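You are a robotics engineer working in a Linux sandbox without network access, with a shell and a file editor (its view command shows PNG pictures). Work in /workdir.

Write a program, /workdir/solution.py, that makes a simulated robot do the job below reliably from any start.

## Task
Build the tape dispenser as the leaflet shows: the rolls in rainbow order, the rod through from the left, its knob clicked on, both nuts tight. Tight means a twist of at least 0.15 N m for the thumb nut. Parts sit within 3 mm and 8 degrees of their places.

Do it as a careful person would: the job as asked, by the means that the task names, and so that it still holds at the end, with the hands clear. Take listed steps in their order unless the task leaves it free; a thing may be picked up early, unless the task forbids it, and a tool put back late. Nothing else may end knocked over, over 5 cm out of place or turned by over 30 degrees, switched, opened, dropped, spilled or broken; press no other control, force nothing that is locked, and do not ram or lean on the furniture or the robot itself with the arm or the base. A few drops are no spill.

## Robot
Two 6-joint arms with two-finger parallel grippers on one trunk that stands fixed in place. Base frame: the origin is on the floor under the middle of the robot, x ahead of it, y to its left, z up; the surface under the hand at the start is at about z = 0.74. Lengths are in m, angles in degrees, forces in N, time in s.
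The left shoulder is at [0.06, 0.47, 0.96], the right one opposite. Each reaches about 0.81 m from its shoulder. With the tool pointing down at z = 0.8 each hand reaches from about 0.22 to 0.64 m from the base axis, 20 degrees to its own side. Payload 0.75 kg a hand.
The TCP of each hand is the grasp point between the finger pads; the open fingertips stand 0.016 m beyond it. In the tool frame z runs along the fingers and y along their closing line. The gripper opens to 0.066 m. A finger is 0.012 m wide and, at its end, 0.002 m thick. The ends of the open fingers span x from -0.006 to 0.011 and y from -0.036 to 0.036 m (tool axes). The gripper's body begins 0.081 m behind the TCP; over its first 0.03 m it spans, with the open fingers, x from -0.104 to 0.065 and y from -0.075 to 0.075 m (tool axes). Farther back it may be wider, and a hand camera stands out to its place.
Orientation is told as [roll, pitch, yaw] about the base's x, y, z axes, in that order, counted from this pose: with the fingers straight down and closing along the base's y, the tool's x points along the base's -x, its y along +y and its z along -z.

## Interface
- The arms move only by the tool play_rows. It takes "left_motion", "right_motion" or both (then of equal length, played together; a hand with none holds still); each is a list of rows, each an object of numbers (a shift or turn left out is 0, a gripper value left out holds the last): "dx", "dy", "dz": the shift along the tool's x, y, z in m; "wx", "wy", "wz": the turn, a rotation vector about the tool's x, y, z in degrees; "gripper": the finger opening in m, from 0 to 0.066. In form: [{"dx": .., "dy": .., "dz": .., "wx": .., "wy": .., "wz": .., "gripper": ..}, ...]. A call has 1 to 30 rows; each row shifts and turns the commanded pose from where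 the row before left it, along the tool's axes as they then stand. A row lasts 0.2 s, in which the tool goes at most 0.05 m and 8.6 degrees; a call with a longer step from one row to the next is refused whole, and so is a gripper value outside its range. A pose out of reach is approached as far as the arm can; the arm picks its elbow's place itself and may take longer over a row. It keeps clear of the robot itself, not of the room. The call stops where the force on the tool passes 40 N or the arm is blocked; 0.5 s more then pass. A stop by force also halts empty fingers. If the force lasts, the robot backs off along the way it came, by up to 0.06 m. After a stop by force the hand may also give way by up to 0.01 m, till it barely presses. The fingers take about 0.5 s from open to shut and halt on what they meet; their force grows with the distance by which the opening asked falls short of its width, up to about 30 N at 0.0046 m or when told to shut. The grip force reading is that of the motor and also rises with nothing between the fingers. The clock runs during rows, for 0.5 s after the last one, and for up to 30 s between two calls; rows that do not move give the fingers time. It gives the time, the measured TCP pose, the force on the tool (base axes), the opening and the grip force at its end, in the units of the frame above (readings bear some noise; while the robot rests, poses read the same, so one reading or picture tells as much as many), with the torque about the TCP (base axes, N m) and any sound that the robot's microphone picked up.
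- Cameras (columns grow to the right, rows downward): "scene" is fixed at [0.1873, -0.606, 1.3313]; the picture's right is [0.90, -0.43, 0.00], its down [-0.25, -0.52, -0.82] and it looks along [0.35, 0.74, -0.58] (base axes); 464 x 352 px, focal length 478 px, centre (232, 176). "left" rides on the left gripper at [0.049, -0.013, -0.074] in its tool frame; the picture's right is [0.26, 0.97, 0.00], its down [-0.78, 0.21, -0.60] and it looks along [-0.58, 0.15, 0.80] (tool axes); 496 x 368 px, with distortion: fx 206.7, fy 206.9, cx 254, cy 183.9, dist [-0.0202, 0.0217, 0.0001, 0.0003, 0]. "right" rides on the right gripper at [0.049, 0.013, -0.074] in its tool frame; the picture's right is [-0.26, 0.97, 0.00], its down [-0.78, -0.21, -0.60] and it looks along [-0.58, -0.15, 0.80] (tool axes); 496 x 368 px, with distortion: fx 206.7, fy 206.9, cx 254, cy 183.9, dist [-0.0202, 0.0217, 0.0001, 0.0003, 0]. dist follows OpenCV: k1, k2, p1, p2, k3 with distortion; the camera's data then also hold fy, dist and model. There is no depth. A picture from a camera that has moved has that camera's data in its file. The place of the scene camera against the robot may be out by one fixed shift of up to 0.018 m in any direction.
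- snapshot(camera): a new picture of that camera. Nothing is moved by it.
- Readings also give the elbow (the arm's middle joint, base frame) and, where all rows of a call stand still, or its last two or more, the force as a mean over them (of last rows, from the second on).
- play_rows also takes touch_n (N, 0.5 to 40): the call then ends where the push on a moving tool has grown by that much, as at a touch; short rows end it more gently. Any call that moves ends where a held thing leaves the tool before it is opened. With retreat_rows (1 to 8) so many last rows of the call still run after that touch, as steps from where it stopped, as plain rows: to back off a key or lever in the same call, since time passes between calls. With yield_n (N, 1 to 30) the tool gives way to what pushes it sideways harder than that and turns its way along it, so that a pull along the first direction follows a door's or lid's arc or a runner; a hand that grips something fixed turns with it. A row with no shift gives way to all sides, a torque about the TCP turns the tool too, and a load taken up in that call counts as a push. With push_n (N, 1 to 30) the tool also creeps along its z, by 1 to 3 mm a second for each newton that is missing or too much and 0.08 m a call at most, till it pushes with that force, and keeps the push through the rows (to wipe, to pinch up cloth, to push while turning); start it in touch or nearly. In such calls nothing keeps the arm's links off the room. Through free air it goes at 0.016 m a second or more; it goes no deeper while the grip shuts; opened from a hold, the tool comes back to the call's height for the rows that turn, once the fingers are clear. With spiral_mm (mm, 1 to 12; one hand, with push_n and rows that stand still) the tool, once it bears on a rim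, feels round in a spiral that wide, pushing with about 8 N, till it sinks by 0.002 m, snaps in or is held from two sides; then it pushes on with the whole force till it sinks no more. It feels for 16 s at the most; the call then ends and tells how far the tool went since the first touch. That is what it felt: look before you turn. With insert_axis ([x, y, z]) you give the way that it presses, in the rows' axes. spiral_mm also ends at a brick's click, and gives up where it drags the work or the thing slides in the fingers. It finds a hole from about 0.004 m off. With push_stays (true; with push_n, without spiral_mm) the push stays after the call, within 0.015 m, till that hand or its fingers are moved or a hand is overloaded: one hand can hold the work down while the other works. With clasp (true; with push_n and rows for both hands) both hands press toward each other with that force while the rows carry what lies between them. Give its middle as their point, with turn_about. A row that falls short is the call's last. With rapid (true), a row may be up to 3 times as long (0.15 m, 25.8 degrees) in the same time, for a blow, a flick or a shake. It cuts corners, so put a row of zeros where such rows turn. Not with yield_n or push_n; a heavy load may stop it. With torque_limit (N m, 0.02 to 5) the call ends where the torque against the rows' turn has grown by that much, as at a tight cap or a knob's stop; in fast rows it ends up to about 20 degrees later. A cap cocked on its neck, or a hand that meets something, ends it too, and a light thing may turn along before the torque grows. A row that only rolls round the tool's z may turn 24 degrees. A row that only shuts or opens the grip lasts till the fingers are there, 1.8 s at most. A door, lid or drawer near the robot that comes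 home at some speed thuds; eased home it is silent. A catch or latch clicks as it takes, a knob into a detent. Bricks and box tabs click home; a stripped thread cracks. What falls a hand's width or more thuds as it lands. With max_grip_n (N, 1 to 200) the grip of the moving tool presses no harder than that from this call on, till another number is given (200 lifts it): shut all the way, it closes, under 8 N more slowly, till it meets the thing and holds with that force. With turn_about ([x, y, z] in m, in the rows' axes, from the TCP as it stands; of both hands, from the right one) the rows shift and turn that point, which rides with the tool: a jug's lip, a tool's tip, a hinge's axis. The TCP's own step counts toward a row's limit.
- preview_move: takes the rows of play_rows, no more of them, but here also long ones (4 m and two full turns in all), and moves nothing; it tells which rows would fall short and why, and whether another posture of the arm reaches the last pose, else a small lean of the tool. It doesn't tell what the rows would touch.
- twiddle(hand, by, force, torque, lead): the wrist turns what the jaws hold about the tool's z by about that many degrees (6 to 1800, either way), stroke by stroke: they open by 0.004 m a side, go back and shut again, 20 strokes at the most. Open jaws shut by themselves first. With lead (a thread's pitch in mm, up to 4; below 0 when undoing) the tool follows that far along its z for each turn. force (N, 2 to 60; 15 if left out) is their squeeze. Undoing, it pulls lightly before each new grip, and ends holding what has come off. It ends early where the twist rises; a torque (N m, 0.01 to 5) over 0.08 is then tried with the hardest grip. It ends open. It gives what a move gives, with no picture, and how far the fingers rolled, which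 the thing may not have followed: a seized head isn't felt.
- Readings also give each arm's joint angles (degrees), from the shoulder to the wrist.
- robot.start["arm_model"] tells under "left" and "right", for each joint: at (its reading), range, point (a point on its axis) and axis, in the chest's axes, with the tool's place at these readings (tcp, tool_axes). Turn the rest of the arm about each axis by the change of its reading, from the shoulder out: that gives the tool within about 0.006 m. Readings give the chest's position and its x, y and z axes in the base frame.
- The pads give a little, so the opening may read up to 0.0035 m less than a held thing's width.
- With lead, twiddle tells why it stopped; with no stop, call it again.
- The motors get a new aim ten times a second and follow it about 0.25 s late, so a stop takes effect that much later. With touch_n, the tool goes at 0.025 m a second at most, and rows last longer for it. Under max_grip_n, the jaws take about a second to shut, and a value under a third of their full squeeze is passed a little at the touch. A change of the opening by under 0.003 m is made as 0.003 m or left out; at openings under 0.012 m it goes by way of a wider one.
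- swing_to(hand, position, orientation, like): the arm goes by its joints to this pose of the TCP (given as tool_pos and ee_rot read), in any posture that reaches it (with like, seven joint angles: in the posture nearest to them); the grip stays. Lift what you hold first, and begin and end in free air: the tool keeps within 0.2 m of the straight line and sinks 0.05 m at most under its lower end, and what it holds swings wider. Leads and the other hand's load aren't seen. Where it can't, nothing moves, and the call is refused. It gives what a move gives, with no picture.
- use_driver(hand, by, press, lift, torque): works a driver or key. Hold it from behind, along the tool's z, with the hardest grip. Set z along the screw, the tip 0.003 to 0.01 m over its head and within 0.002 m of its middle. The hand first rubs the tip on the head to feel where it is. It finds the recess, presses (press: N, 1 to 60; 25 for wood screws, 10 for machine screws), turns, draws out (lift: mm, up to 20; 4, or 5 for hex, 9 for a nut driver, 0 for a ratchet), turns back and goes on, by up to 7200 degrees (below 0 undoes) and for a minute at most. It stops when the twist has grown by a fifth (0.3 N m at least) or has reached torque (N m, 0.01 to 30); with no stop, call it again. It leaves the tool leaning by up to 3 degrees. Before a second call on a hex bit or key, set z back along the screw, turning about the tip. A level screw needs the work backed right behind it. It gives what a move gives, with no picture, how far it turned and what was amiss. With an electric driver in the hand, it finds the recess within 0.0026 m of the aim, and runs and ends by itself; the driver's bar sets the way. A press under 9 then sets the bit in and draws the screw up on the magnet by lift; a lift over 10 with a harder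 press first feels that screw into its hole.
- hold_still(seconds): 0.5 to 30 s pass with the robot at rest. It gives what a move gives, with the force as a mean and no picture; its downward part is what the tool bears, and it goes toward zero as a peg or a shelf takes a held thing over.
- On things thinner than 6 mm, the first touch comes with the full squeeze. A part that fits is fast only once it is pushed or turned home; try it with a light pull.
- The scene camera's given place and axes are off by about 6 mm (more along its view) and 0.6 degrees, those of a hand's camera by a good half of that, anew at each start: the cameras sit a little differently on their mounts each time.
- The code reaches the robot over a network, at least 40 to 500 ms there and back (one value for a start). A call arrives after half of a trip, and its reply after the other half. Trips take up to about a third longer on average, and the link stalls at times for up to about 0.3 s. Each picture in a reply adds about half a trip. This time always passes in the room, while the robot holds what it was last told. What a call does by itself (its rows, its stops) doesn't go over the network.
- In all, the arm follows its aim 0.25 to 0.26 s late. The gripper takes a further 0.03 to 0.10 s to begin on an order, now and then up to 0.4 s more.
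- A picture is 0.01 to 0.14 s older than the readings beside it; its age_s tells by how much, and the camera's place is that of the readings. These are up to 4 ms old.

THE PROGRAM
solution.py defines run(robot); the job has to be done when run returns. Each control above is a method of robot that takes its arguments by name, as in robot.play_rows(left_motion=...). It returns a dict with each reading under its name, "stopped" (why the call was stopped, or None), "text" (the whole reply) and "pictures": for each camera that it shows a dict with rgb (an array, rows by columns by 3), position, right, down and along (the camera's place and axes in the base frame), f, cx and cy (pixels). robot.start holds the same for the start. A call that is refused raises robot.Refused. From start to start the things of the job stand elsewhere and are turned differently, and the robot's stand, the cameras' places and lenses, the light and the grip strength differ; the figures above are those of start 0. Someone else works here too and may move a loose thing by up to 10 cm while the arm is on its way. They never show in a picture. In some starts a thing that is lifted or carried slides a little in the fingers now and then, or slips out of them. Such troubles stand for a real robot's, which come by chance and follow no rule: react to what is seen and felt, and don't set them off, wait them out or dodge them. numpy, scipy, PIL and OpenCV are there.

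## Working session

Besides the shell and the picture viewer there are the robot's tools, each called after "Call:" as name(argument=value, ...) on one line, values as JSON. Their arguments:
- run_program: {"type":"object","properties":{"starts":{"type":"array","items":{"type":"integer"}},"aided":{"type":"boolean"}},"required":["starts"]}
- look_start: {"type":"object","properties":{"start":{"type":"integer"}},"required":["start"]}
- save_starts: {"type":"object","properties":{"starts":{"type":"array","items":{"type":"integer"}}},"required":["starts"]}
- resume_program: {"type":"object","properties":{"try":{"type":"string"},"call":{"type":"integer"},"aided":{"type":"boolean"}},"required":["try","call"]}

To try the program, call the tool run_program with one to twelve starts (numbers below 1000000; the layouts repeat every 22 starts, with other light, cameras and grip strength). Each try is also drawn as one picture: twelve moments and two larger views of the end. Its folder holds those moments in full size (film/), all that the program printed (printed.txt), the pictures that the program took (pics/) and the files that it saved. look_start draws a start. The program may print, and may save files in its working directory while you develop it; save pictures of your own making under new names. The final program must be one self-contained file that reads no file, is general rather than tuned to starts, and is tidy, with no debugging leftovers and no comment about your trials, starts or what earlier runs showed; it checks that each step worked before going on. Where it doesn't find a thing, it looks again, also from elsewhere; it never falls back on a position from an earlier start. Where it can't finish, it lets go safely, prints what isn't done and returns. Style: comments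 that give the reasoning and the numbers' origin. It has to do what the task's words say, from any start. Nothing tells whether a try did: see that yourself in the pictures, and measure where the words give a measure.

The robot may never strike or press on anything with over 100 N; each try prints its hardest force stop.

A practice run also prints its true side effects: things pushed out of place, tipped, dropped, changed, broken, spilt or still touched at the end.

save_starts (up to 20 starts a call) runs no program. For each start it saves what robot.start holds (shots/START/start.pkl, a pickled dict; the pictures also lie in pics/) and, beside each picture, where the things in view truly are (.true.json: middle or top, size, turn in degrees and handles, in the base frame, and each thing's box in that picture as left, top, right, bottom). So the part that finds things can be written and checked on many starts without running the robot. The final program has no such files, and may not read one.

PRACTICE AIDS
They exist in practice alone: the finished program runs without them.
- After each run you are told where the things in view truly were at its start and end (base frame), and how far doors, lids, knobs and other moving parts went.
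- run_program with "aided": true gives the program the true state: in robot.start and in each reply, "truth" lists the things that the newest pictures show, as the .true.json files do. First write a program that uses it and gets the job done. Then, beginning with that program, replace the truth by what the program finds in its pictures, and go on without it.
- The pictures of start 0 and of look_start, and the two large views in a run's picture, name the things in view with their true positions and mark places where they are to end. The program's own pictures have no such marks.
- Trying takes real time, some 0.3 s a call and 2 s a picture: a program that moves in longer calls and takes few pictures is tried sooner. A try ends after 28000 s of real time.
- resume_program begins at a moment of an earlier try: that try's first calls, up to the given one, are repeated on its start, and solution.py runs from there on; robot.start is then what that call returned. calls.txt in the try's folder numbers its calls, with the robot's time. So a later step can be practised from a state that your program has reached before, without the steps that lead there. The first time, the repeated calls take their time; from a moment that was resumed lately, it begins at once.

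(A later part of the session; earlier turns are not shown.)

```bash
cd /workdir && cat src/60_job.py
```

```text
# ---------------------------------------------------------------------------- the job

ROUNDS = 24
NUT = 24 * MM
STROKE = np.linspace(-160, 130, 16)  # of the last joint, with some way left for the final twist
ORDER = ["roll", "divider", "end plate", "rod", "knob", "bar", "nut"]  # as in the leaflet


class Job(Worker):
    """The steps of the leaflet."""

    def __init__(self, robot):
        super().__init__(robot)
        self.base = self.world.kit[0]
        self.station = None
        self.errand = None  # the part last taken, and where it was to go
        self.troubles = Trouble, robot.Refused, ValueError, IndexError  # the last two where a fit is left without data

    def place_base(self):
        """Slide the base to where both hands can work on it, held by the web between two pockets."""
        grasps = GRASPS["base"]
        if len(self.world.all("rod", "knob")) < 2:
            raise Trouble("the rod or its knob is nowhere to be seen")
        for _ in range(6):
            way = Station(self.planner).best_way(self.station)
            self.station = way[-1]
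            if Seat(None, self.station).has(self.base, 16, 8):
                return
            # A grip is good for as far along the way as its arm can follow.
            options = []
            for arm, grasp in itertools.product(self.arms, grasps.poses):
                tools = way[::3] @ grasp
                costs = self.planner.price(arm, tools, grasps.widths[0] + PLAY, lean_cost(tools), but=[self.base])
                costs[1:] += UNABLE * (np.abs(np.diff(arm.joints_for(tools), axis=0)).max(1) > 60)
                count = np.cumprod(costs < 16).sum()
                if count > 3:
                    options.append((costs[:count].max() - count, arm, grasp, way[:3 * count]))
            if not options:
                raise Trouble("no hand can slide the base")
            _, arm, grasp, leg = min(options, key=lambda option: option[0])
            trace("slide", arm.name, len(leg), len(way))
            self.park(self.planner.other(arm))
            self.take(arm, self.base, self.base.pose @ grasp, grasps.widths[0])
            self.go(arm, np.vstack([arm.joints, arm.joints_for(leg @ inv(self.base.local))]), 50)
            self.line_up(self.base, leg[-1], EYE, spread(4, 3))
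            level = shift(np.r_[self.base.pose[:2, 3], TABLE]) @ turn(Z, np.degrees(np.arctan2(*self.base.pose[1::-1, 0])))
            self.release(self.base, Seat(None, level), [arm])
        raise Trouble("the base does not get to its place")

    def lay(self, thing, seat):
        """Put a thing down on the table."""
        up = inv(seat.pose) @ mm(z=50) @ seat.pose
        eyes = self.present(thing, seat, up, [(0, 0, 0), up[:3, 3] / MM])
        self.move(thing, mm(z=8) @ seat.pose)
        self.line_up(thing, mm(z=8) @ seat.pose, EYE, spread(1.5, 2))
        self.move(thing, seat.pose, 15)
        self.release(thing, seat, eyes)

    def seat_roll(self, roll, seat):
        """A roll sinks 5 mm into its pocket, which is 2 mm wider than it."""
        eyes = self.present(roll, seat, mm(z=48), [(0, 0, -15), (0, 0, 20), (0, 0, 48)], X)
        point, limits = mm(z=-18), spread((0.6, 1.5, 2), (20, 2, 1.5))
        self.line_up(roll, seat.pose @ mm(z=48), point, 3 * limits)
        if self.feed(roll, seat, mm(z=9), -9 * Z, point, limits, eyes, yields=True):
            self.release(roll, seat, eyes)

    @staticmethod
    def low_side(thing, seat, axis, tilt):
        """Which end (+1 or -1 along an axis) of a tilted part is to go in first.

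        If the arm reaches that far, it is the end away from the shoulder, as the arm drifts that way
        when it meets something. After a mishap the other end has its turn.
        """
        arm, sides = thing.parent, np.array([1, -1])
        costs = posture_cost(arm.joints_for(seat.pose @ turn(np.cross(Z, axis), sides * tilt) @ inv(thing.local)))
        outward = sides * (seat.pose[:3, :3] @ axis @ unit(seat.pose[:3, 3] - arm.shoulder))
        return sides[np.argmin(costs - 1.5 * outward * (-2) ** (thing.mishaps % 2))]

    def seat_plate(self, plate, seat):
        """A slot is 11 mm deep and has 0.8 mm of play both ways, so one corner goes in first and then finds the slot's end."""
        side = self.low_side(plate, seat, Y, 9)
        corner = mm(0, 25 * side, PLATE_FOOT)

        def dipped(depth, inset=4, tilt=9):
            return mm(0, -inset * side, 11 - depth) @ corner @ turn(X, -side * tilt) @ inv(corner)

        eyes = self.present(plate, seat, dipped(-52), [(0, -22, -15), (0, 22, -15), (0, -15, 40), (0, 15, 40)], X)
        limits = spread((0.4, 1.5, 1.2), (2, 1.5, 0.7))
        self.move(plate, seat.pose @ dipped(-40))
        self.line_up(plate, seat.pose @ dipped(-40), corner, 3 * limits)
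        for _ in range(4):
            if not self.feed(plate, seat, dipped(-2.5), -9 * Z, corner, limits, eyes):
                return
            self.move(plate, seat.pose @ [dipped(5, -1), dipped(5.5, -1, 1), dipped(7, -0.5, 0)], 15)
            trace("   plate", f1(tw(inv(seat.pose) @ plate.pose)))
            self.look(eyes, seat.carrier, plate)
            trace("   plate", f1(tw(inv(seat.pose) @ plate.pose)))
            if (inv(seat.pose) @ plate.pose @ mm(0, -25 * side, PLATE_FOOT))[2, 3] < (PLATE_FOOT + 9) * MM:
                return self.release(plate, seat, eyes)

    def seat_rod(self, rod, seat):
        """The holes leave the rod 0.9 mm all round. It is aimed a little low, or it would lift the plates."""
        eyes = self.present(rod, seat, mm(RUN_UP["rod"]), [(-84, 0, 0), (-105, 0, 0), (-150, 0, 0)])
        tip, limits = mm(ROD_TIP), spread((2, 0.6, 0.6), (20, 0.5, 0.5))
        for slot in SLOTS:
            face = slot - (4.5 if slot in SLOTS[::6] else 2) - seat.local[0, 3] / MM
            if not self.feed(rod, seat, mm(face - 3 - ROD_TIP, 0, -0.3), 13 * X, tip, limits, eyes, yields=True):
                return
        self.move(rod, seat.pose @ mm(1.5, 0, -0.5), 12)
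        for thing in self.world.all("rod", "roll", *PLATES):
            thing.fast = True
        self.release(rod, seat, eyes)

    def seat_knob(self, knob, seat):
        """The rod's tip stands 12 mm out of the last plate. The other hand holds its head against the push."""
        arm, rod = knob.parent, self.world.all("rod")[0]
        backer = self.planner.other(arm)
        self.present(knob, seat, mm(RUN_UP["knob"]), [(-3, 0, 0), (32, 0, 0)])
        rival = arm.solids(arm.joints_for(seat.pose @ inv(knob.local)), arm.width)
        costs, tools = self.planner.handling(backer, rod, rod.pose, PLAY, GRASPS["rod"].costs == 0, rival)
        if costs.min() >= UNABLE:
            raise Trouble("no hand can hold the rod against the knob")
        self.take(backer, rod, tools[costs.argmin()], GRASPS["rod"].widths[costs.argmin()])
        self.sounds, rod_seat = "", Seat(self.base, SEATS["rod", "base"][0])
        try:
            self.press({backer: self.base.pose[:3, :3] @ (2, 0, -1)})
            self.feed(knob, seat, mm(15, 0, -0.6), -9 * X, mm(-10), spread((2, 0.6, 0.6), (20, 1, 1)), [arm], tries=4)
            knob.fast = self.squeeze(knob, rod)
            if knob.fast:
                self.release(knob, seat, [arm])
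            else:
                self.withdraw(arm)
        finally:
            self.release(rod, rod_seat, [backer])

    def squeeze(self, knob, rod):
        """Press the knob and the rod together, harder step by step, and tell whether it has clicked.

        It takes 9 N as the joints are asked for it, and the grips slide from 15 N on. Pressing makes the hands
        climb, with the rod and the plates, so they bear down as well.
        """
        axis, clicked = self.base.pose[:3, 0], False
        pushes = {knob.parent: -axis, rod.parent: axis}
        homes = {arm: arm.pose for arm in pushes}
        trims = {arm: 0 * Z for arm in pushes}
        for newtons in range(3, 15, 2):
            drifts = {arm: (arm.pose @ TIPS - homes[arm] @ TIPS)[:3, 3] for arm in pushes}
            closed = np.mean([drifts[arm] @ push for arm, push in pushes.items()])
            for arm, drift in drifts.items():
                trims[arm] -= 0.7 * (drift - drift @ axis * axis)
            reply = self.press({arm: newtons * (push - 0.25 * Z) for arm, push in pushes.items()},
                               {arm: shift(trims[arm] + closed * push) @ homes[arm] for arm, push in pushes.items()})
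            trace("   squeeze", newtons, f1(tw(inv(rod.pose) @ knob.pose)[:3]), *(f1(self.base.pose[:3, :3].T @ v) for arm in pushes for v in (arm.force, (arm.pose - homes[arm])[:3, 3] / MM)))
            clicked = "snap" in self.sounds or "click" in self.sounds
            if clicked or reply["stopped"]:
                break
        for newtons in (4, 0):
            self.press({arm: -newtons * Z for arm in pushes})
        return clicked

    def seat_bar(self, bar, seat):
        """The holes leave the studs 0.7 mm all round, so they are found one after the other, with the bar tilted."""
        side = self.low_side(bar, seat, X, 4.5)
        first, second = mm(side * np.flip(STUDS), 0, -6)

        def dipped(depth):  # the second hole stands 11 mm higher
            return mm(z=STUD_TOP - COLLAR_TOP - depth) @ first @ turn(Y, 4.5 * side) @ inv(first)

        eyes = self.present(bar, seat, dipped(-14), [(x, 0, 20) for x in STUDS])
        limits = spread((0.45, 0.45, 1.2), (2, 0.6, 0.4))
        if (self.feed(bar, seat, dipped(-2.5), -8.5 * Z, first, limits, eyes, yields=True)
                and self.feed(bar, seat, dipped(8.5), -8.5 * Z, second, limits, eyes, yields=True)):
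            self.move(bar, seat.pose @ mm(z=(12, 1)), 15)
            self.release(bar, seat, eyes)

    def seat_nut(self, nut, seat):
        """A nut meets its stud 14 mm above its seat, and slides on till the thread takes, 6 mm above it."""
        eyes = self.present(nut, seat, mm(z=28), [(0, 0, 0), (0, 0, 6), (0, 0, 28)])
        if self.feed(nut, seat, mm(z=16.5), -9.5 * Z, mm(z=-7.5), spread((0.4, 0.4, 1.2), (1, 1, 30)), eyes):
            self.world.all("bar")[0].fast = True
            self.release(nut, Seat(self.base, seat.local @ mm(z=6)), eyes)

    def put(self, thing, seat):
        """Each way of fitting lets go only if it has worked."""
        fit = {"roll": self.seat_roll, "divider": self.seat_plate, "end plate": self.seat_plate, "rod": self.seat_rod,
               "knob": self.seat_knob, "bar": self.seat_bar, "nut": self.seat_nut}[thing.kind] if seat.carrier else self.lay
        fit(thing, seat)
        if thing.parent in self.arms:
            raise Trouble(f"the {thing.name} does not go home")

    def tighten(self, nut, seat):
        """Run a nut down with strokes of the last joint, whose axis is brought onto the stud's."""
        def tools(arm):
            height = (inv(seat.pose) @ nut.pose)[2, 3] / MM
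            joints = np.tile(arm.joints_for(seat.pose @ mm(z=height + FINGERTIP) @ TOOL_DOWN), (len(STROKE), 1))
            joints[:, 5] = arm.side * STROKE
            return arm.pose_at(joints)

        arm = min(self.arms, key=lambda arm: self.planner.price(arm, tools(arm), NUT + PLAY, but=[nut]).sum())
        self.park(self.planner.other(arm))
        self.travel(arm, above(tools(arm)[0]))
        self.look([arm], self.base, nut)
        self.descend(arm, nut, tools(arm)[0], NUT)
        for _ in range(16):
            self.settle(arm, tools(arm)[0], mm(z=FINGERTIP), spread((0.8, 0.8, 1.2), (0.8, 0.8, 10)))
            if norm((arm.pose @ TIPS - tools(arm)[0] @ TIPS)[:3, 3]) > 2.2 * MM:  # the jaws' edges would flip it away
                self.glide(arm, mm(z=(8, 0)) @ tools(arm)[0], 30)
                continue
            self.grip(arm, 0, max_grip_n=200)
            if arm.width < NUT - 4 * MM:
                break
            trace("   stroke", f1(tw(inv(seat.pose) @ nut.pose)[:3]), "hand", f1(tw(inv(tools(arm)[0]) @ arm.pose)), "%.1f" % (arm.width / MM))
            self.press({arm: -5 * Z})
            reply = self.twist(arm, STROKE[-1] - STROKE[0], 8, torque_limit=0.2)
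            if reply["stopped"]:
                self.press({arm: -12 * Z})
                nut.fast = bool(self.twist(arm, min(30, HIGHEST[5] - arm.side * arm.joints[5]), 1.5, torque_limit=0.35)["stopped"])
            self.press({arm: 0 * Z})
            if nut.fast:
                break
            self.grip(arm, NUT + PLAY)
            self.twist(arm, STROKE[0] - arm.side * arm.joints[5], 8)
            self.look([arm], self.base, nut)
        self.let_go(arm, arm.width + 6 * MM)
        self.look([arm], self.base, nut)
        trace("   nut", f1(tw(inv(seat.pose) @ nut.pose)[:3]))
        nut.fast = nut.fast and seat.has(nut, 2.8, 15)
        if not nut.fast:
            raise Trouble("a nut is not tight yet")

    def twist(self, arm, degrees, step, **options):
        """Roll the hand clockwise, by a step a row."""
        rolls = np.linspace(0, degrees, int(abs(degrees) / step) + 2)[1:]
        reply = self.play({arm: arm.inverse(arm.command) + np.outer(rolls, arm.side * np.eye(6)[5])}, **options)
        trace("      twist %.0f" % degrees, "q6 %.0f" % arm.joints[5], reply[arm.name + "_wrist_torque"], f1(arm.force))
        return reply

    def open_seats(self, kind):
        """The seats on the base that still lack their part of this kind, and the parts that are not in place."""
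        seats, things = [], self.world.all(kind)
        for number, local in enumerate(SEATS[kind, "base"]):
            seat = Seat(self.base, local)
            there = [thing for thing in things if thing.parent is self.base and thing.number in (None, number)
                     and (seat.has(thing, 13, 30) if thing.fast or kind == "nut" else seat.has(thing) and kind not in RUN_UP)]
            if there:
                things.remove(there[0])
            else:
                seats.append(seat)
        return seats, things

    def fetch(self, kind, seats, things):
        """Bring one part to its seat, or at least to where it can be taken better."""
        if not things:
            raise Trouble(f"a {kind} is nowhere to be seen")
        things = [thing for thing in things if self.base.shape.hulls[0].distance(
            (inv(self.base.pose) @ thing.pose)[:3, 3] * (1, 1, 0)) < 10 * MM] or things  # what lies on the base is in the way
        if kind == "roll":
            # A roll whose pocket holds another one has to wait for that to go.
            free = [roll for roll in things if not any(
                Seat(self.base, SEATS[kind, "base"][roll.number]).has(other, 15, 181) for other in things if other is not roll)]
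            thing = min(free or things, key=lambda roll: min(take[0].min() for take in self.planner.takes(roll).values()))
            seat = Seat(self.base, SEATS[kind, "base"][thing.number])
        else:
            thing, seat = self.planner.pairing(things, seats)
        for _ in range(4):
            cost, arm, tool, width, place = self.planner.transfer(thing, seat)
            trace("fetch", thing.name, arm.name, "%.1f" % cost, "lean %.0f" % tilt_of(tool), "to", place.carrier and place.carrier.name, f1(place.local[:3, 3] / MM))
            if cost >= UNABLE:
                raise Trouble(f"no hand can take the {thing.name}")
            self.errand = thing, place
            self.take(arm, thing, tool, width)
            self.withdraw(arm, 15)
            if place is None:
                self.shed(thing)
                raise Trouble(f"the {thing.name} had to be laid out anew")
            self.put(thing, place)
            if place is seat:
                return

    def step(self):
        """Do the first thing that is not done. False if there is none."""
        for seat, nut in itertools.product(SEATS["nut", "base"], self.world.all("nut")):
            if not nut.fast and Seat(self.base, seat).has(nut, 13, 30):
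                self.tighten(nut, Seat(self.base, seat))
                return True
        for kind in ORDER:
            seats, things = self.open_seats(kind)
            if seats:
                self.fetch(kind, seats, things)
                return True
        return False

    def withdraw(self, arm, farther=0):
        """Take a hand out of the work, with the part that it holds, by the way it came."""
        thing = self.world.load(arm)
        if thing is self.base:
            self.world.forget(thing)
            self.let_go(arm, arm.width + 6 * MM)
        elif thing and thing.kind in RUN_UP:
            offset = (inv(self.base.pose @ SEATS[thing.kind, "base"][0]) @ thing.pose)[:3, 3] / MM
            if norm(offset[1:]) < 12 and -0.2 < offset[0] / RUN_UP[thing.kind] < 0.9:
                self.move(thing, shift((RUN_UP[thing.kind] - offset[0]) * MM * self.base.pose[:3, 0]) @ thing.pose, 20)
        if farther or arm.pose[2, 3] < TABLE + 0.085:
            self.glide(arm, mm(z=farther) @ above(arm.pose), 40)

    def unload(self, thing, attempt):
        """Get rid of a part that is still held after some trouble: in its place, else where it can be taken anew."""
        if attempt > 3:
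            return self.shed(thing)
        if attempt == 2:
            self.survey()
        places = [self.errand[1]] if attempt < 3 else self.planner.stopovers(thing)
        places = [place for place in places if place and place.carrier in (None, *self.world.things)]
        cost, place, _ = self.planner.setting(thing, places) if places else (UNABLE, None, None)
        return self.put(thing, place) if cost < UNABLE else self.unload(thing, attempt + 1)

    def shed(self, thing):
        """Lower a part onto the bare mat as it hangs in the hand, without needing to see it."""
        arm, hanging = thing.parent, thing.pose.copy()
        hanging[:3, 3] = 0
        hanging[2, 3] = -carry(hanging, thing.shape.inset(0))[:, 2].min()
        for margin in (0.04, 0.02, 0.005):
            tools = self.planner.free_spots(thing, hanging, np.arange(0, 360, 45), margin) @ inv(thing.local)
            costs = self.planner.price(arm, tools, WIDE, 20 * norm(tools[:, :2, 3] - (0.4, 0)))
            if costs.min(initial=UNABLE) < UNABLE:
                self.travel(arm, mm(z=50) @ tools[costs.argmin()])
                self.glide(arm, tools[costs.argmin()], 20)
                self.world.forget(thing)
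                return self.let_go(arm, WIDE)
        raise Trouble(f"there is no room to put the {thing.name} down")

    def build(self):
        """Work through the leaflet. After any trouble, and at the end, everything is looked over anew."""
        attempt = 0
        for _ in range(ROUNDS):
            try:
                for arm in self.arms:
                    self.withdraw(arm)
                for thing in filter(None, map(self.world.load, self.arms)):
                    attempt += 1
                    self.unload(thing, attempt)
                attempt = 0
                self.survey()
                trace_state(self, "survey")
                if self.base not in self.world.things:
                    raise Trouble("the base is nowhere to be seen")
                if not any(thing.parent is self.base for thing in self.world.things):
                    self.place_base()
                if not self.step():
                    return
                for _ in KIT * 2:
                    trace_state(self, "")
                    if not self.step():
                        break
            except self.troubles as trouble:
                print("Looking again:", trouble)
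                trace_trouble(self, trouble)
                if self.errand:
                    self.errand[0].mishaps += 1

    def leave(self):
        """Put down what is still held, take the hands away, and tell what is not done."""
        for arm in self.arms:
            with suppress(*self.troubles):
                self.withdraw(arm)
                if self.world.load(arm):
                    self.shed(self.world.load(arm))
                self.park(arm)
        undone = [f"{len(seats)} x {kind} not in place" for kind in ORDER for seats in self.open_seats(kind)[:1] if seats]
        undone += ["a nut not tight" for thing in self.world.kit if thing.kind == "nut" and not thing.fast]
        print("Not done: " + ", ".join(undone) if undone else "The dispenser is built.")


def run(robot):
    job = Job(robot)
    job.build()
    job.leave()
```

```bash
cd /workdir && cat src/15_kinds.py src/47_station.py
```

```text
# ---------------------------------------------------------------------------- how things lie and are held

CARRIERS = ["base", "plate rack", "roll rack", "rest"]
LONG = CARRIERS + ["rod", "bar"]
PLATES = ["divider", "end plate"]
KIT = CARRIERS + 2 * ["end plate"] + 5 * ["divider"] + 6 * ["roll"] + ["knob", "rod", "bar", "nut", "nut"]

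FLIPS = turn(Z, (0, 180))
SPINS = np.arange(0, 360, 10)
PINCH = FLIPS @ TOOL_DOWN @ mm(-PAD_X, 0, -FINGERTIP)  # from above, fingertips at the origin, closing along y
ON_END = turn(Y, (90, -90))

# Turns that leave a thing as it was.
SYMMETRY = {"base": EYE, "plate rack": FLIPS, "roll rack": FLIPS, "rest": EYE,
            "roll": combine(FLIPS, turn(X, SPINS)), "divider": FLIPS, "end plate": FLIPS,
            "rod": turn(X, SPINS), "knob": turn(X, SPINS), "bar": combine(FLIPS, turn(X, (0, 180))), "nut": turn(Z, SPINS)}

# The ways in which a thing can rest on a level surface through the origin.
RESTS = {"base": [EYE], "plate rack": [EYE], "roll rack": [EYE], "rest": [EYE],
         "roll": [mm(z=7.5) @ ON_END[0], mm(z=21)],
         "divider": [mm(z=2) @ ON_END[0], mm(z=-PLATE_FOOT), mm(z=25) @ turn(X, 90)],
         "end plate": [mm(z=4.5) @ ON_END[0], mm(z=-PLATE_FOOT), mm(z=25) @ turn(X, 90)],
         "rod": [mm(z=8.8) @ turn(Y, 1.6)],
         "knob": [*(mm(z=10) @ ON_END), mm(z=11)],
         "bar": [mm(z=6), mm(z=9) @ turn(X, 90)],
         "nut": [mm(z=7.5), mm(z=12.3) @ ON_END[0], mm(z=7.5) @ turn(X, 180)]}

# How far a thing is expected to move between two looks.
ON_TABLE = np.diag(spread((4, 4, 0.02), (0.01, 0.01, 3)))
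ANYHOW = np.diag(spread(3, 6))
IN_HAND = np.diag(spread((1.5, 0.7, 1.5), (2, 3, 1)))  # about the fingertips, in the tool's axes
TIPS = mm(PAD_X, 0, FINGERTIP - 3)


def play_of(thing):
    if isinstance(thing.parent, Arm):
        return adjoint(inv(thing.local) @ TIPS) @ IN_HAND * (2 if thing.kind == "roll" else 1)  # a roll gives
    return ON_TABLE if thing.kind in CARRIERS else ANYHOW / 2


# Where each kind of part can sit on the base or a rack.
SEATS = {("divider", "base"): mm(SLOTS[1:-1], AXIS_Y, AXIS_Z), ("divider", "plate rack"): mm(RACK_SLOTS[1:-1], 0, AXIS_Z),
         ("end plate", "base"): mm(SLOTS[::6], AXIS_Y, AXIS_Z), ("end plate", "plate rack"): mm(RACK_SLOTS[::6], 0, AXIS_Z),
         ("roll", "base"): mm(POCKETS, AXIS_Y, ROLL_Z), ("roll", "roll rack"): mm(RACK_POCKETS, 0, 28.8),
         ("rod", "base"): mm([-4], AXIS_Y, AXIS_Z), ("rod", "rest"): mm(0, 24.5, 22) @ FLIPS,
         ("knob", "base"): mm([95], AXIS_Y, AXIS_Z), ("knob", "roll rack"): FLIPS @ mm(102, 0, 21),
         ("bar", "base"): mm([0], STUD_Y, 34), ("bar", "rest"): mm([0], -22, 22),
         ("nut", "base"): mm(STUDS, STUD_Y, 47.5)}
# How a part may stand in a seat, the likeliest first: a plate leans in its slot or has not gone down, the rod is short of home.
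FOOT = mm(z=PLATE_FOOT)
IN_SEAT = dict.fromkeys(PLATES, combine(mm(z=(0, 5, 11)), FOOT @ turn(Y, (0, 3.5, -3.5)) @ inv(FOOT)))
IN_SEAT["rod"] = mm((0, -4, -8))
ROD_TIP = 101.0  # from the rod's middle
RUN_UP = {"rod": -200.0, "knob": 32.0}  # so far (mm) from its seat, either is 20 mm short of meeting anything


class Seat:
    """A place for a thing: on a carrier (the base or a rack), or on the table if that is None."""

    def __init__(self, carrier, local):
        self.carrier, self.local = carrier, local

    @property
    def pose(self):
        return self.carrier.pose @ self.local if self.carrier else self.local

    def has(self, thing, millimetres=2.8, degrees=7.5):
        """Whether a thing sits here; the task allows 3 mm and 8 degrees."""
        return bool(norm(thing.pose[:3, 3] - self.pose[:3, 3]) < millimetres * MM
                    and skew(thing.kind, thing.pose, self.pose) < degrees)


def skew(kind, a, b):
    """The angle between two poses of a thing, its symmetry aside."""
    if kind in ("roll", "rod", "knob", "nut"):
        cosine = (inv(a) @ b).diagonal()[2 if kind == "nut" else 0]
        return np.degrees(np.arccos(np.clip(abs(cosine) if kind == "roll" else cosine, -1, 1)))
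    return angle_between(combine(a, SYMMETRY[kind]), b).min()


def seats_on(carriers, kind):
    return [Seat(carrier, local) for carrier in carriers for local in SEATS.get((kind, carrier.kind), ())]


def free_seats(world, kind):
    return [seat for seat in seats_on(world.things, kind) if not any(seat.has(other, 13, 181) for other in world.all(kind, "knob"))]


class Grasps:
    """Ways to hold one kind of thing: tool poses in its axes, its width there, and the cost of fitting it so held."""

    def __init__(self):
        self.poses, self.widths, self.costs = np.zeros((0, 4, 4)), np.zeros(0), np.zeros(0)

    def add(self, frame, leans, beyond, width, cost=0.0):
        """Close along a frame's y, the hand leaning toward its x, with the fingertips some mm beyond its origin."""
        poses = combine(frame, turn(Y, leans), mm(z=-beyond), PINCH)
        self.poses = np.r_[self.poses, poses]
        self.widths = np.r_[self.widths, np.full(len(poses), width * MM)]
        self.costs = np.r_[self.costs, np.full(len(poses), cost)]
        return self


FACES = turn(Z, 90)
LEANS = np.arange(-50, 51, 10)
UNABLE = 1000.0  # the cost of what cannot be done


def plate_grasps(thickness, top):
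    """A plate is fitted held by its faces or across its width. One that has fallen may offer no more than its hole and one edge."""
    grasps = Grasps().add(mm(z=10 + 0.38 * top) @ FACES, LEANS, 0, thickness).add(EYE, (40, 50), thickness / 5 - 0.8, 50, 4)
    grasps.add(turn(X, (45, 90, 135, 180)) @ mm(z=18) @ FACES, (-50, -25, 0, 25, 50), 0, thickness, 4)
    grasps.add(EYE, (20, 70, 90, 110, 130), thickness / 3, 50, UNABLE)
    for angle, edge in ((0, 25), (90, top), (-90, -PLATE_FOOT)):  # a fingertip in the hole bears 4.7 mm off its middle
        grasps.add(turn(X, angle) @ mm(y=(edge + 4.7) / 2), (-110, -90, -70, 70, 90, 110), thickness / 3, edge - 4.7, UNABLE)
    return grasps


# A leaning fingertip meets a round side 2 mm past its widest, so it must reach at least that far.
# The rod's head and the knob end next to an end plate, so there the hand has to lean outward.
GRASPS = {
    "base": Grasps().add(mm((-13, 13), AXIS_Y - 3, BASE_TOP) @ FACES, (-20, 0, 20), 4.5, 35),
    "roll": (Grasps().add(mm(z=11) @ FACES, 0, 0, 15).add(EYE, (0, 20, 35, 45, 55, 70, 90), 3.5, 42, 0.3)
             .add(mm(2, 18), (40, 50, 70, 90), 0, 6, UNABLE).add(mm(z=12) @ FACES @ turn(X, 13), (-15, 0, 15), 0, 18, 3)),
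    "divider": plate_grasps(4, 26).add(turn(X, 90) @ mm(y=-1), (50, 70, 90, 110, 130), 1.3, 54, UNABLE),
    "end plate": plate_grasps(9, 34),
    "rod": Grasps().add(mm(-93), LEANS[:5], 4, 22).add(mm((-65, -15, 30)), LEANS, 4, 12, UNABLE),
    "knob": Grasps().add(mm(2), (15, 30, 45, 55), 3.5, 22).add(EYE, (-90, -70, -45, -20, 0, 70, 90), 3.5, 22, UNABLE),
    "bar": (Grasps().add(EYE, LEANS[5:], 2.5, 18).add(mm(45), LEANS, 2.5, 18, 1)
            .add(combine(mm((0, 45)), turn(X, (-12, 12))), LEANS, 2.5, 18, 3)
            .add(combine(mm((0, 45)), turn(X, (-33, 33))), LEANS, 3.5, 21.6, 6)),
    "nut": Grasps().add(mm(z=2.5), np.arange(0, 181, 15), 3, 24),
}
# ---------------------------------------------------------------------------- where to build

class Station:
    """Chooses where the base is to stand, and the way to slide it there.

    The rod needs 0.2 m of free run before one end and the knob a hand at the other, so the base
    can seldom stay as it lies. Its poses are a grid of 10 mm and 10 degrees through the present one.
    """

    STEP = np.array([0.01, 0.01, 10])

    def __init__(self, planner):
        self.planner, self.world, self.arms = planner, planner.world, planner.arms
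        self.base = self.world.all("base")[0]
        pose = self.base.pose
        here = np.r_[pose[:2, 3], np.degrees(np.arctan2(pose[1, 0], pose[0, 0]))]
        low, high = (np.rint((np.r_[corner, here[2]] - here) / self.STEP).astype(int) for corner in ((0.24, -0.3), (0.54, 0.16)))
        low, high = np.minimum(low, (0, 0, -24)), np.maximum(high, (0, 0, 24))
        self.numbers = np.arange(np.prod(high - low + 1), dtype=np.int32).reshape(high - low + 1)
        self.places = here + (np.indices(self.numbers.shape).reshape(3, -1).T + low) * self.STEP
        self.start = self.numbers[tuple(-low)]
        others = Clutter(tops_of([thing for thing in self.world.things if self.base not in (thing, thing.parent)]))
        outline = np.unique(self.base.shape.hulls[0].points * (1, 1, 0), axis=0)
        self.room, self.margin = np.zeros((2, len(self.places)))
        for part in np.array_split(self.numbers.ravel(), 40):
            points = carry(self.poses(self.places[part]), outline)
            self.room[part], self.margin[part] = (each.distance(points).min(1) / MM for each in (others, self.world.clutter))
            self.room[part] = np.minimum(self.room[part], points[..., 0].min(1) / MM - BEAM_X + 15)

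    @staticmethod
    def poses(places):
        return shift(np.insert(places[:, :2], 2, TABLE, 1)) @ turn(Z, places[:, 2])

    def ways(self):
        """The cost of sliding the base to each pose, and the pose that comes before it on the way."""
        toll = 1 + (np.maximum(22 - self.room, 0) / 5) ** 2 + (np.maximum(12 - self.margin, 0) / 4) ** 2
        toll[self.room < min(self.room[self.start], 7)] = UNABLE
        for part in np.array_split(np.flatnonzero(toll < UNABLE), 8):
            toll[part] += np.min([self.planner.rough(arm, "base", EYE, self.poses(self.places[part])).min(1) for arm in self.arms], 0)
        links = []
        for step in list(itertools.product((-1, 0, 1), repeat=3))[:13]:
            a, b = (self.numbers[tuple(slice(k * side > 0, -1 if k * side < 0 else None) for k in step)].ravel() for side in (1, -1))
            free = toll[a] + toll[b] < UNABLE
            links.append(((toll[a] + toll[b])[free] / 2 * norm(np.array(step) * (1, 1, 1.5)), a[free], b[free]))
        costs, a, b = (np.concatenate(each) for each in zip(*links))
        return csgraph.dijkstra(csr_matrix((costs, (a, b)), (len(toll),) * 2), False, self.start, True)

    @cached_property
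    def takes(self):
        """The cost of each grasp on each part as it lies now."""
        return {(arm, thing): np.minimum(self.planner.handling(arm, thing, thing.pose, PLAY)[0], 30)
                for arm in self.arms for thing in self.world.things if thing.kind not in CARRIERS}

    def effort(self, bases):
        """A rough cost of all the work with the base in each of these poses."""
        world, planner, takes = self.world, self.planner, self.takes

        def puts(kind, local):
            return {arm: planner.rough(arm, kind, local, bases) + GRASPS[kind].costs for arm in self.arms}

        def fitting(thing, put, detour=DETOUR + 2):
            take = min(takes[arm, thing].min() for arm in self.arms)
            return np.min([np.minimum((takes[arm, thing] + put[arm]).min(1), take + detour + put[arm].min(1)) for arm in put], 0)

        def handover(put):
            return sum(each.min(-1) for each in put.values())

        total = sum(fitting(roll, puts("roll", SEATS["roll", "base"][roll.number])) for roll in world.all("roll"))
        total += sum(fitting(bar, puts("bar", SEATS["bar", "base"][0])) for bar in world.all("bar"))
        for kind in PLATES:
            plates = sorted(world.all(kind), key=lambda plate: plate.pose[1, 3])
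            slots = [puts(kind, local) for local in SEATS[kind, "base"]]
            shared = min((sum(takes[arm, plate].min() for arm in self.arms) for plate in plates), default=UNABLE)
            detour = DETOUR + np.minimum(shared, np.min([handover(slot) for slot in slots], 0))
            total += np.min([sum(fitting(*pair, detour) for pair in zip(plates[::way], slots)) for way in (1, -1)], 0)
        # The rod and the knob are pressed together between the two hands.
        home, out = (puts("rod", SEATS["rod", "base"][0] @ mm(x)) for x in (0, RUN_UP["rod"]))
        knob = puts("knob", SEATS["knob", "base"][0])
        total += np.min([fitting(world.all("rod")[0], {first: 2 * home[first] + out[first]})
                         + fitting(world.all("knob")[0], {second: 2 * knob[second]})
                         for first, second in itertools.permutations(self.arms)], 0)
        for wrists in np.swapaxes(carry(bases, SEATS["nut", "base"][:, :3, 3] + (HAND + FINGERTIP * MM) * Z), 0, 1):
            total += 3 * np.min([stretch_cost(*arm.reach(carry(inv(arm.root), wrists))[1:]) for arm in self.arms], 0)
        # The rod passes over the racks, which are empty by then.
        heights = np.maximum(tops_of(world.all("rest", "bar", "knob")), world.clutter.heights)
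        run = carry(bases, mm(np.r_[-310:-100:15, 100:150:15], AXIS_Y)[:, :3, 3])
        return total + (np.maximum(40 - Clutter(heights * (heights > 18)).distance(run).min(1) / MM, 0) / 5) ** 2

    def best_way(self, goal=None):
        """Poses along the way to the best place, or to the given one."""
        costs, before = self.ways()
        able = np.flatnonzero(np.isfinite(costs))
        if goal is None:
            able = able[(self.room[able] > 10) & (self.margin[able] > 4)]
            able = np.r_[self.start, self.world.random.permutation(able)[:6000]]
            effort = np.concatenate([self.effort(self.poses(self.places[part])) for part in np.array_split(able, len(able) // 800 + 1)])
            scores = effort + costs[able] / 50 + (np.maximum(25 - self.room[able], 0) / 8) ** 2 + DETOUR * (able != self.start)
            trace("station", self.places[able[scores.argmin()]], "effort", effort[scores.argmin()], "way", costs[able[scores.argmin()]])
        else:
            poses = self.poses(self.places[able])
            scores = norm(poses[:, :3, 3] - goal[:3, 3]) / MM + angle_between(poses, goal) + costs[able] / 1000
        way = [able[scores.argmin()]]
        while way[0] != self.start:
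            way.insert(0, before[way[0]])
        return self.poses(gaussian_filter1d(np.repeat(self.places[[way[0], *way, way[-1]]], 3, 0), 3, 0, mode="nearest"))
```

```bash
cd /workdir && cat src/30_vision.py
```

```text
# ---------------------------------------------------------------------------- pictures

EDGE_BINS = 8  # directions told apart when edges are looked up


class Picture:
    """A picture from a hand's camera, with the arms' readings at its time."""

    def __init__(self, data, arm, arms):
        self.rgb, self.arm = data["rgb"], arm
        self.focal = np.array([data["f"], data["fy"]])
        self.centre = np.array([data["cx"], data["cy"]]) - 0.5
        self.lens = np.array(data["dist"], float)
        self.size = np.array(self.rgb.shape[1::-1])
        self.joints = {each: each.joints for each in arms}
        self.widths = {each: each.width for each in arms}
        self.joints[arm] = arm.inverse(camera_pose(data) @ inv(arm.read_mount))
        self.aim(EYE)

    def aim(self, jitter):
        """Place the camera by the latest estimate of the arm's errors, and a small error of this picture alone."""
        self.jitter = jitter
        self.pose = self.arm.pose_at(self.joints[self.arm]) @ self.arm.mount @ jitter

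    def pixels(self, local):
        """Pixels of points given in the camera's own axes; what lies behind it lands far outside."""
        flat = local[..., :2] / np.maximum(local[..., 2:], 1e-6)
        x, y = flat[..., 0], flat[..., 1]
        r2 = np.minimum(x * x + y * y, 4.0)
        k1, k2, p1, p2, k3 = self.lens
        gain = 1 + r2 * (k1 + r2 * (k2 + r2 * k3)) + 2 * np.clip(p1 * y + p2 * x, -0.1, 0.1)
        return np.stack([x * gain + p2 * r2, y * gain + p1 * r2], -1) * self.focal + self.centre

    def project(self, points):
        return self.pixels((points - self.pose[:3, 3]) @ self.pose[:3, :3])

    def rays(self, pixels):
        """Unit sight lines in the camera's own axes."""
        scaled = ((np.asarray(pixels, float) - self.centre) / self.focal).reshape(-1, 1, 2)
        flat = cv2.undistortPoints(scaled, np.eye(3), self.lens)[:, 0]
        return unit(np.c_[flat, np.ones(len(flat))])

    def inside(self, pixels, margin=3):
        return ((pixels > margin) & (pixels < self.size - 1 - margin)).all(-1)

    def cover(self, solids, grow):
        """Mask of what the given (shape, pose) pairs cover, grown by some pixels."""
        mask = np.zeros(self.rgb.shape[:2], np.uint8)
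        for shape, pose in solids:
            for hull in shape.hulls:
                local = carry(inv(self.pose) @ pose, hull.points)
                local = local[local[:, 2] > 0.004]
                if len(local) > 2:
                    outline = cv2.convexHull(np.clip(self.pixels(local), -4000, 4000).round().astype(np.int32))
                    cv2.fillConvexPoly(mask, outline, 1)
        return cv2.dilate(mask, np.ones((2 * grow + 1,) * 2, np.uint8)) > 0

    def robot_solids(self):
        """What of the robot can stand in this picture; a hand's camera sees only its fingers."""
        return [(BEAM, EYE)] + [solid for arm, joints in self.joints.items()
                                for solid in arm.solids(joints, self.widths[arm])[:2 if arm is self.arm else 4]]

    @cached_property
    def hidden(self):
        """Mask of the robot and of the picture's border, where nothing is known."""
        mask = self.cover(self.robot_solids(), 4)
        mask[[0, -1]] = mask[:, [0, -1]] = True
        return mask

    @cached_property
    def glare(self):
        return cv2.erode(self.rgb[..., 1], np.ones((3, 3))) > 242

    def index(self, pixels):
        """Rows and columns of the nearest pixels; what lies outside gets the border."""
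        nearest = np.clip(pixels + 0.5, 0, self.size - 1).astype(np.int32)
        return nearest[..., 1], nearest[..., 0]

    def tints(self):
        """Colours as complex numbers: the angle is the hue, the size is the saturation."""
        rgb = cv2.GaussianBlur(self.rgb, (0, 0), 0.8).astype(np.float32)
        return rgb @ np.exp(2j * np.pi / 3 * np.arange(3)).astype(np.complex64) / (rgb.mean(2) + 5)

    @cached_property
    def features(self):
        """Brightness and two colour differences, scaled so that a faint edge is about 1 a pixel.

        Colour counts more than brightness, as shadows and highlights hardly change it.
        """
        rgb = self.rgb.astype(np.float32)
        red, green, blue = cv2.split(rgb / (rgb.mean(2, keepdims=True) + 25))
        bright = rgb.mean(2) / (np.percentile(rgb[::8, ::8], 75) + 20)
        colours = cv2.GaussianBlur(cv2.merge([red - blue, 1.3 * green - 0.65 * (red + blue)]), (0, 0), 0.6)
        return np.dstack([bright, colours]).astype(np.float32) * 28

    @cached_property
    def edge_distance(self):
        """For each edge direction, every pixel's distance (in quarter pixels) to such an edge; 255 if hidden."""
        smooth = cv2.GaussianBlur(self.features, (0, 0), 0.6)
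        dx, dy = (cv2.Scharr(smooth, cv2.CV_32F, *order) / 32 for order in ((1, 0), (0, 1)))
        along, across = dot(dx, dx) - dot(dy, dy), 2 * dot(dx, dy)
        strength, angle = np.hypot(along, across) ** 0.5, np.arctan2(across, along) / 2
        edges = cv2.Canny(*((100 * strength * part(angle)).astype(np.int16) for part in (np.cos, np.sin)),
                          60, 110, L2gradient=True) > 0
        maps = []
        for k in range(EDGE_BINS):
            like = edges & ~self.hidden & (np.cos(2 * (angle - k * np.pi / EDGE_BINS)) > 0.72)
            distance = cv2.distanceTransform((~like).astype(np.uint8), cv2.DIST_L2, 3)
            maps.append(np.where(self.hidden, 255, np.minimum(distance, 63) * 4).astype(np.uint8))
        return np.array(maps)


def sample(image, pixels):
    """Values of an image at a two-dimensional array of pixels."""
    return cv2.remap(image, pixels.astype(np.float32), None, cv2.INTER_LINEAR, borderMode=cv2.BORDER_REPLICATE)


def edges_across(features, pixels, normals, dark, reach):
    """Offsets (in pixels, along each normal) and strengths of the three clearest edges within reach."""
    steps = np.arange(-reach - 1.5, reach + 1.6, 0.5)
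    line = pixels[:, None] + steps[:, None] * normals[:, None]
    sideways = (normals[:, ::-1] * (1, -1))[:, None]
    profile = sum(sample(features, line + k * sideways) for k in (-1.2, 0, 1.2)) / 3
    slope = (profile[:, 3:] - profile[:, :-3]) / 1.5
    strength = np.where(dark[:, None] & (slope[..., 0] < 0), 0, norm(slope))
    before, here, after = strength[:, :-2], strength[:, 1:-1], strength[:, 2:]
    peak = np.where((here > before) & (here >= after) & (here > 0.6), here, 0)
    offset = steps[2:-3] + 0.25 + 0.25 * (before - after) / np.minimum(before - 2 * here + after, -1e-6)
    best = np.argsort(-peak, 1)[:, :3]
    peak, offset = np.take_along_axis(peak, best, 1), np.take_along_axis(offset, best, 1)
    return np.where(peak > 0.2 * peak[:, :1], offset, 99.0), peak


class Thing:
    """A rigid thing. Its pose is kept relative to what carries it: a thing, an arm, or the room."""

    def __init__(self, kind, first_column):
        self.kind = self.name = kind
        self.shape = SHAPES[kind]
        self.local, self.parent = EYE, None
        self.number = None  # a roll's place in the rainbow
        self.fast = False  # whether it is fitted so that it cannot leave its seat
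        self.mishaps = 0
        self.columns = slice(first_column, first_column + 6)

    def pose_in(self, picture=None):
        if isinstance(self.parent, Arm):
            return self.parent.pose_at(picture.joints[self.parent] if picture else self.parent.joints) @ self.local
        return self.parent.pose_in(picture) @ self.local if self.parent else self.local

    pose = property(pose_in)


class World:
    """The arms' errors and the poses of all things, as one Gaussian estimate that pictures refine."""

    def __init__(self, start):
        self.arms = [Arm(name, start) for name in ("left", "right")]
        self.kit = [Thing(kind, 36 + 6 * k) for k, kind in enumerate(KIT)]
        self.things = []  # those whose place is known
        self.random = np.random.default_rng(0)
        self.mat = {}  # its colour in each camera
        self.clutter = None
        # 18 numbers for each arm, as large as the robot's description says: joint offsets, camera mount, footing.
        arm = np.r_[np.array([0.6, 0.6, 0.6, 2, 2, 3]) * DEG, spread(3, 0.35), spread(4, 0.3)]
        self.covariance = np.diag(np.r_[arm, arm, np.ones(6 * len(KIT))] ** 2)

    def save(self):
        return ([(arm.offsets, arm.mount, arm.root) for arm in self.arms], self.covariance.copy(),
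                [(thing.local, thing.parent) for thing in self.kit], self.things)

    def restore(self, saved, pictures=()):
        errors, covariance, places, self.things = saved
        self.covariance = covariance.copy()
        for arm, each in zip(self.arms, errors):
            arm.offsets, arm.mount, arm.root = each
        for thing, each in zip(self.kit, places):
            thing.local, thing.parent = each
        for picture in pictures:
            picture.aim(EYE)

    def set(self, thing, pose, doubt, parent=None):
        """Put a thing into the estimate, with what rides on it, and forget where it was."""
        self.things = [each for each in self.kit if each in self.things or thing in (each, each.parent)]
        thing.local, thing.parent = (inv(parent.pose) @ pose if parent else pose), parent
        self.covariance[thing.columns] = self.covariance[:, thing.columns] = 0
        self.loosen(thing, doubt)

    def loosen(self, thing, doubt):
        """Allow for a thing having moved; the doubt's columns are the twists that are to be expected."""
        self.covariance[thing.columns, thing.columns] += doubt @ doubt.T

    def forget(self, thing):
        """Take a thing out of the estimate; its pose stays as the last known one."""
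        self.things = [other for other in self.things if thing not in (other, other.parent)]
        thing.local, thing.parent = thing.pose, None

    def load(self, arm):
        """The thing in a hand, or None."""
        return next((thing for thing in self.things if thing.parent is arm), None)

    def all(self, *kinds):
        return [thing for thing in self.things if thing.kind in kinds]

    def step(self, change, pictures):
        """Apply a small change of all numbers; each picture's own jitter follows the lasting ones."""
        for arm, part in zip(self.arms, change[:36].reshape(2, 3, 6)):
            arm.offsets = arm.offsets + part[0] / DEG
            arm.mount = arm.mount @ screw(part[1])
            arm.root = arm.root @ shift(arm.shoulder) @ screw(part[2]) @ shift(-arm.shoulder)
        for thing in self.things:
            thing.local = thing.local @ screw(change[thing.columns])
        for picture, part in zip(pictures, change[len(self.covariance):].reshape(-1, 6)):
            picture.aim(picture.jitter @ screw(part))

    def tool_rates(self, arm, joints, size):
        """How a hand moves in the room with each number of the estimate."""
        rates, first = np.zeros((6, size)), 18 * self.arms.index(arm)
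        moved = arm.pose_at(joints + 0.01 * np.eye(6)) @ inv(arm.pose_at(joints))
        rates[:, first:first + 6] = np.c_[moved[:, :3, 3], moved[:, (2, 0, 1), (1, 2, 0)]].T / (0.01 * DEG)
        rates[:, first + 12:first + 18] = adjoint(arm.root @ shift(arm.shoulder))
        return rates

    def camera_rates(self, picture, size):
        rates, first = self.tool_rates(picture.arm, picture.joints[picture.arm], size), 18 * self.arms.index(picture.arm) + 6
        rates[:, first:first + 6] = adjoint(picture.pose)
        return rates

    def thing_rates(self, thing, picture, size):
        if thing is None:
            return np.zeros((6, size))
        if isinstance(thing, Arm):
            return self.tool_rates(thing, picture.joints[thing], size)
        rates = self.thing_rates(thing.parent, picture, size)
        rates[:, thing.columns] = adjoint(thing.pose_in(picture))
        return rates

    def tie(self, pictures):
        """Find the arms' and cameras' errors roughly, from any spots that two pictures share.

        The two sight lines to one spot have to meet. This needs no knowledge of the things, and
        brings all pictures close enough together for edges to be matched.
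        """
        sift, spots = cv2.SIFT_create(500, contrastThreshold=0.02), []
        for picture in pictures:
            clear = ~picture.cover(picture.robot_solids(), 8)
            keys, looks = sift.detectAndCompute(cv2.cvtColor(picture.rgb, cv2.COLOR_RGB2GRAY), clear.astype(np.uint8))
            spots.append((picture.rays([key.pt for key in keys]), np.sqrt(looks)) if len(keys) > 5 else None)
        which, rays = [], []
        for i, j in itertools.combinations([k for k, found in enumerate(spots) if found], 2):
            for best, second in cv2.BFMatcher().knnMatch(spots[i][1], spots[j][1], 2):
                if best.distance < 0.72 * second.distance:
                    which.append((i, j))
                    rays.append((spots[i][0][best.queryIdx], spots[j][0][best.trainIdx]))
        which, rays = np.array(which), np.array(rays)
        size = len(self.covariance)
        prior, total = inv(self.covariance), np.zeros(size)
        for tolerance in np.geomspace(0.06, 0.003, 14):  # radians; 0.005 is a pixel
            poses = np.array([picture.pose for picture in pictures])[which]
            eyes, sights = poses[..., :3, 3], dot(poses[..., :3, :3], rays[:, :, None])
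            normal, apart = np.cross(sights[:, 0], sights[:, 1]), eyes[:, 1] - eyes[:, 0]
            depths = dot(np.cross(apart[:, None], sights[:, ::-1]), normal[:, None]) / (dot(normal, normal)[:, None] + 1e-12)
            spot = (eyes + depths[..., None] * sights).mean(1)
            across = unit(normal) / np.maximum(norm(depths), 0.05)[:, None]
            miss = dot(apart, across)
            weight = ((depths.min(1) > 0.06) & (depths.max(1) < 2) & (spot[:, 2] > TABLE - 0.01 - 2 * tolerance)
                      & (norm(normal) > 0.1)) / (1 + (miss / tolerance) ** 2) ** 2 / max(tolerance, 0.008) ** 2
            rates = np.array([self.camera_rates(picture, size) for picture in pictures])
            lever = np.c_[across, np.cross(spot, across)]
            slope = np.einsum("ni,nij->nj", lever, rates[which[:, 1]] - rates[which[:, 0]])
            change = -np.linalg.solve(prior + (slope.T * weight) @ slope, prior @ total + slope.T @ (weight * miss))
            total += change
            self.step(np.r_[change, np.zeros(6 * len(pictures))], pictures)

    def visible(self, picture, things):
        """For each thing: the rows of its edge samples that the picture should show, with places and tangents."""
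        eye, found = picture.pose[:3, 3], []
        for thing in things:
            pose = thing.pose_in(picture)
            places, tangents, seen = thing.shape.facing((inv(pose) @ picture.pose)[:3, 3])
            places, tangents = carry(pose, places), tangents @ pose[:3, :3].T
            pixels = picture.project(places)
            seen &= picture.inside(pixels) & ~picture.glare[picture.index(pixels)]
            seen &= np.abs(dot(tangents, unit(places - eye))) < 0.95
            found.append((np.flatnonzero(seen), places[seen], tangents[seen]))
        places = np.vstack([each[1] for each in found])
        sights, hidden = unit(places - eye), np.zeros(len(places), bool)
        # Things are shrunk so that they do not hide their own edges; the robot's rough outline is grown.
        solids = [(thing.shape, thing.pose_in(picture), -0.8 * MM) for thing in self.things]
        for shape, pose, grow in solids + [(*solid, 1.0 * MM) for solid in picture.robot_solids()]:
            back = inv(pose)
            for hull in shape.hulls:
                towards = pose[:3, :3] @ hull.centre + pose[:3, 3] - eye
                near = np.flatnonzero(~hidden & (towards @ towards - (sights @ towards) ** 2 < hull.radius ** 2))
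                if len(near):
                    hidden[near] = hull.blocks((back @ picture.pose)[:3, 3], carry(back, places[near]), grow)
        parts = np.split(~hidden, np.cumsum([len(each[0]) for each in found])[:-1])
        return [tuple(column[keep] for column in each) for each, keep in zip(found, parts)]

    def match(self, picture, things, reach):
        """For each thing in view: its edge samples (own axes), their pixels and normals, and edges near them."""
        out = []
        for thing, (rows, places, tangents) in zip(things, self.visible(picture, things)):
            if len(rows) >= 4:
                pixels = picture.project(places)
                along = unit(picture.project(places + 0.1 * MM * tangents) - pixels)
                normals = along[:, ::-1] * (-1, 1)
                offsets, strengths = edges_across(picture.features, pixels, normals, thing.shape.edges[rows, 13] > 0, reach)
                out.append((thing, carry(inv(thing.pose_in(picture)), places), pixels, normals, offsets, strengths))
        return out

    def adjust(self, pictures, things, reach=5.0):
        """Pull the estimate onto the things' edges in the pictures, which lie within reach (pixels).

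        Returns for each thing the share of its visible edge samples that found an edge, and their number.
        """
        lasting = len(self.covariance)
        size = lasting + 6 * len(pictures)
        # Readings are steady to 0.1 mm, and the arm gives a little as friction loads it.
        prior = block_diag(inv(self.covariance), np.diag(np.tile(spread(0.15, 0.05), len(pictures)) ** -2.0))
        total, support = np.zeros(size), {}
        for picture in pictures:
            picture.aim(EYE)
        for window, tolerances in ((reach, np.geomspace(reach * 0.7, 1.2, 4)), (2.5, (1.2, 0.9, 0.8))):
            matches = []
            for k, picture in enumerate(pictures):
                camera = self.camera_rates(picture, size)
                camera[:, lasting + 6 * k:lasting + 6 * k + 6] = adjoint(picture.pose)
                matches += [(picture, self.thing_rates(found[0], picture, size) - camera, *found)
                            for found in self.match(picture, things, window)]
            for tolerance in tolerances:
                information, pull = prior.copy(), prior @ total
                support = {thing: np.zeros(2) for thing in things}
                for picture, rates, thing, local, pixels, normals, offsets, strengths in matches:
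                    places = carry(thing.pose_in(picture), local)
                    moved = dot(picture.project(places + 0.01 * MM * np.eye(4, 3)[:, None]) - pixels, normals)
                    gradient = (moved[:3] - moved[3]).T / (0.01 * MM)
                    misses = moved[3][:, None] - offsets
                    weights = strengths / (strengths + 1.5) / (1 + (misses / tolerance) ** 2) ** 2
                    miss = np.take_along_axis(misses, weights.argmax(1)[:, None], 1)[:, 0]
                    # Neighbouring samples err alike, so each counts as if it were off by 1.3 pixels.
                    weight = weights.max(1) / max(1.3, tolerance) ** 2
                    lever = np.c_[gradient, np.cross(places, gradient)]
                    used = np.flatnonzero(rates.any(0))
                    slope = lever @ rates[:, used]
                    information[np.ix_(used, used)] += (slope.T * weight) @ slope
                    pull[used] += slope.T @ (weight * miss)
                    support[thing] += (np.abs(miss) < np.maximum(1, 0.6 * MM * norm(gradient))).sum(), len(miss)
                change = -np.linalg.solve(information, pull)
                total += change
                self.step(change, pictures)
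        covariance = inv(information)[:lasting, :lasting]
        self.covariance = (covariance + covariance.T) / 2
        return {thing: (hits / max(count, 1), int(count)) for thing, (hits, count) in support.items()}
```

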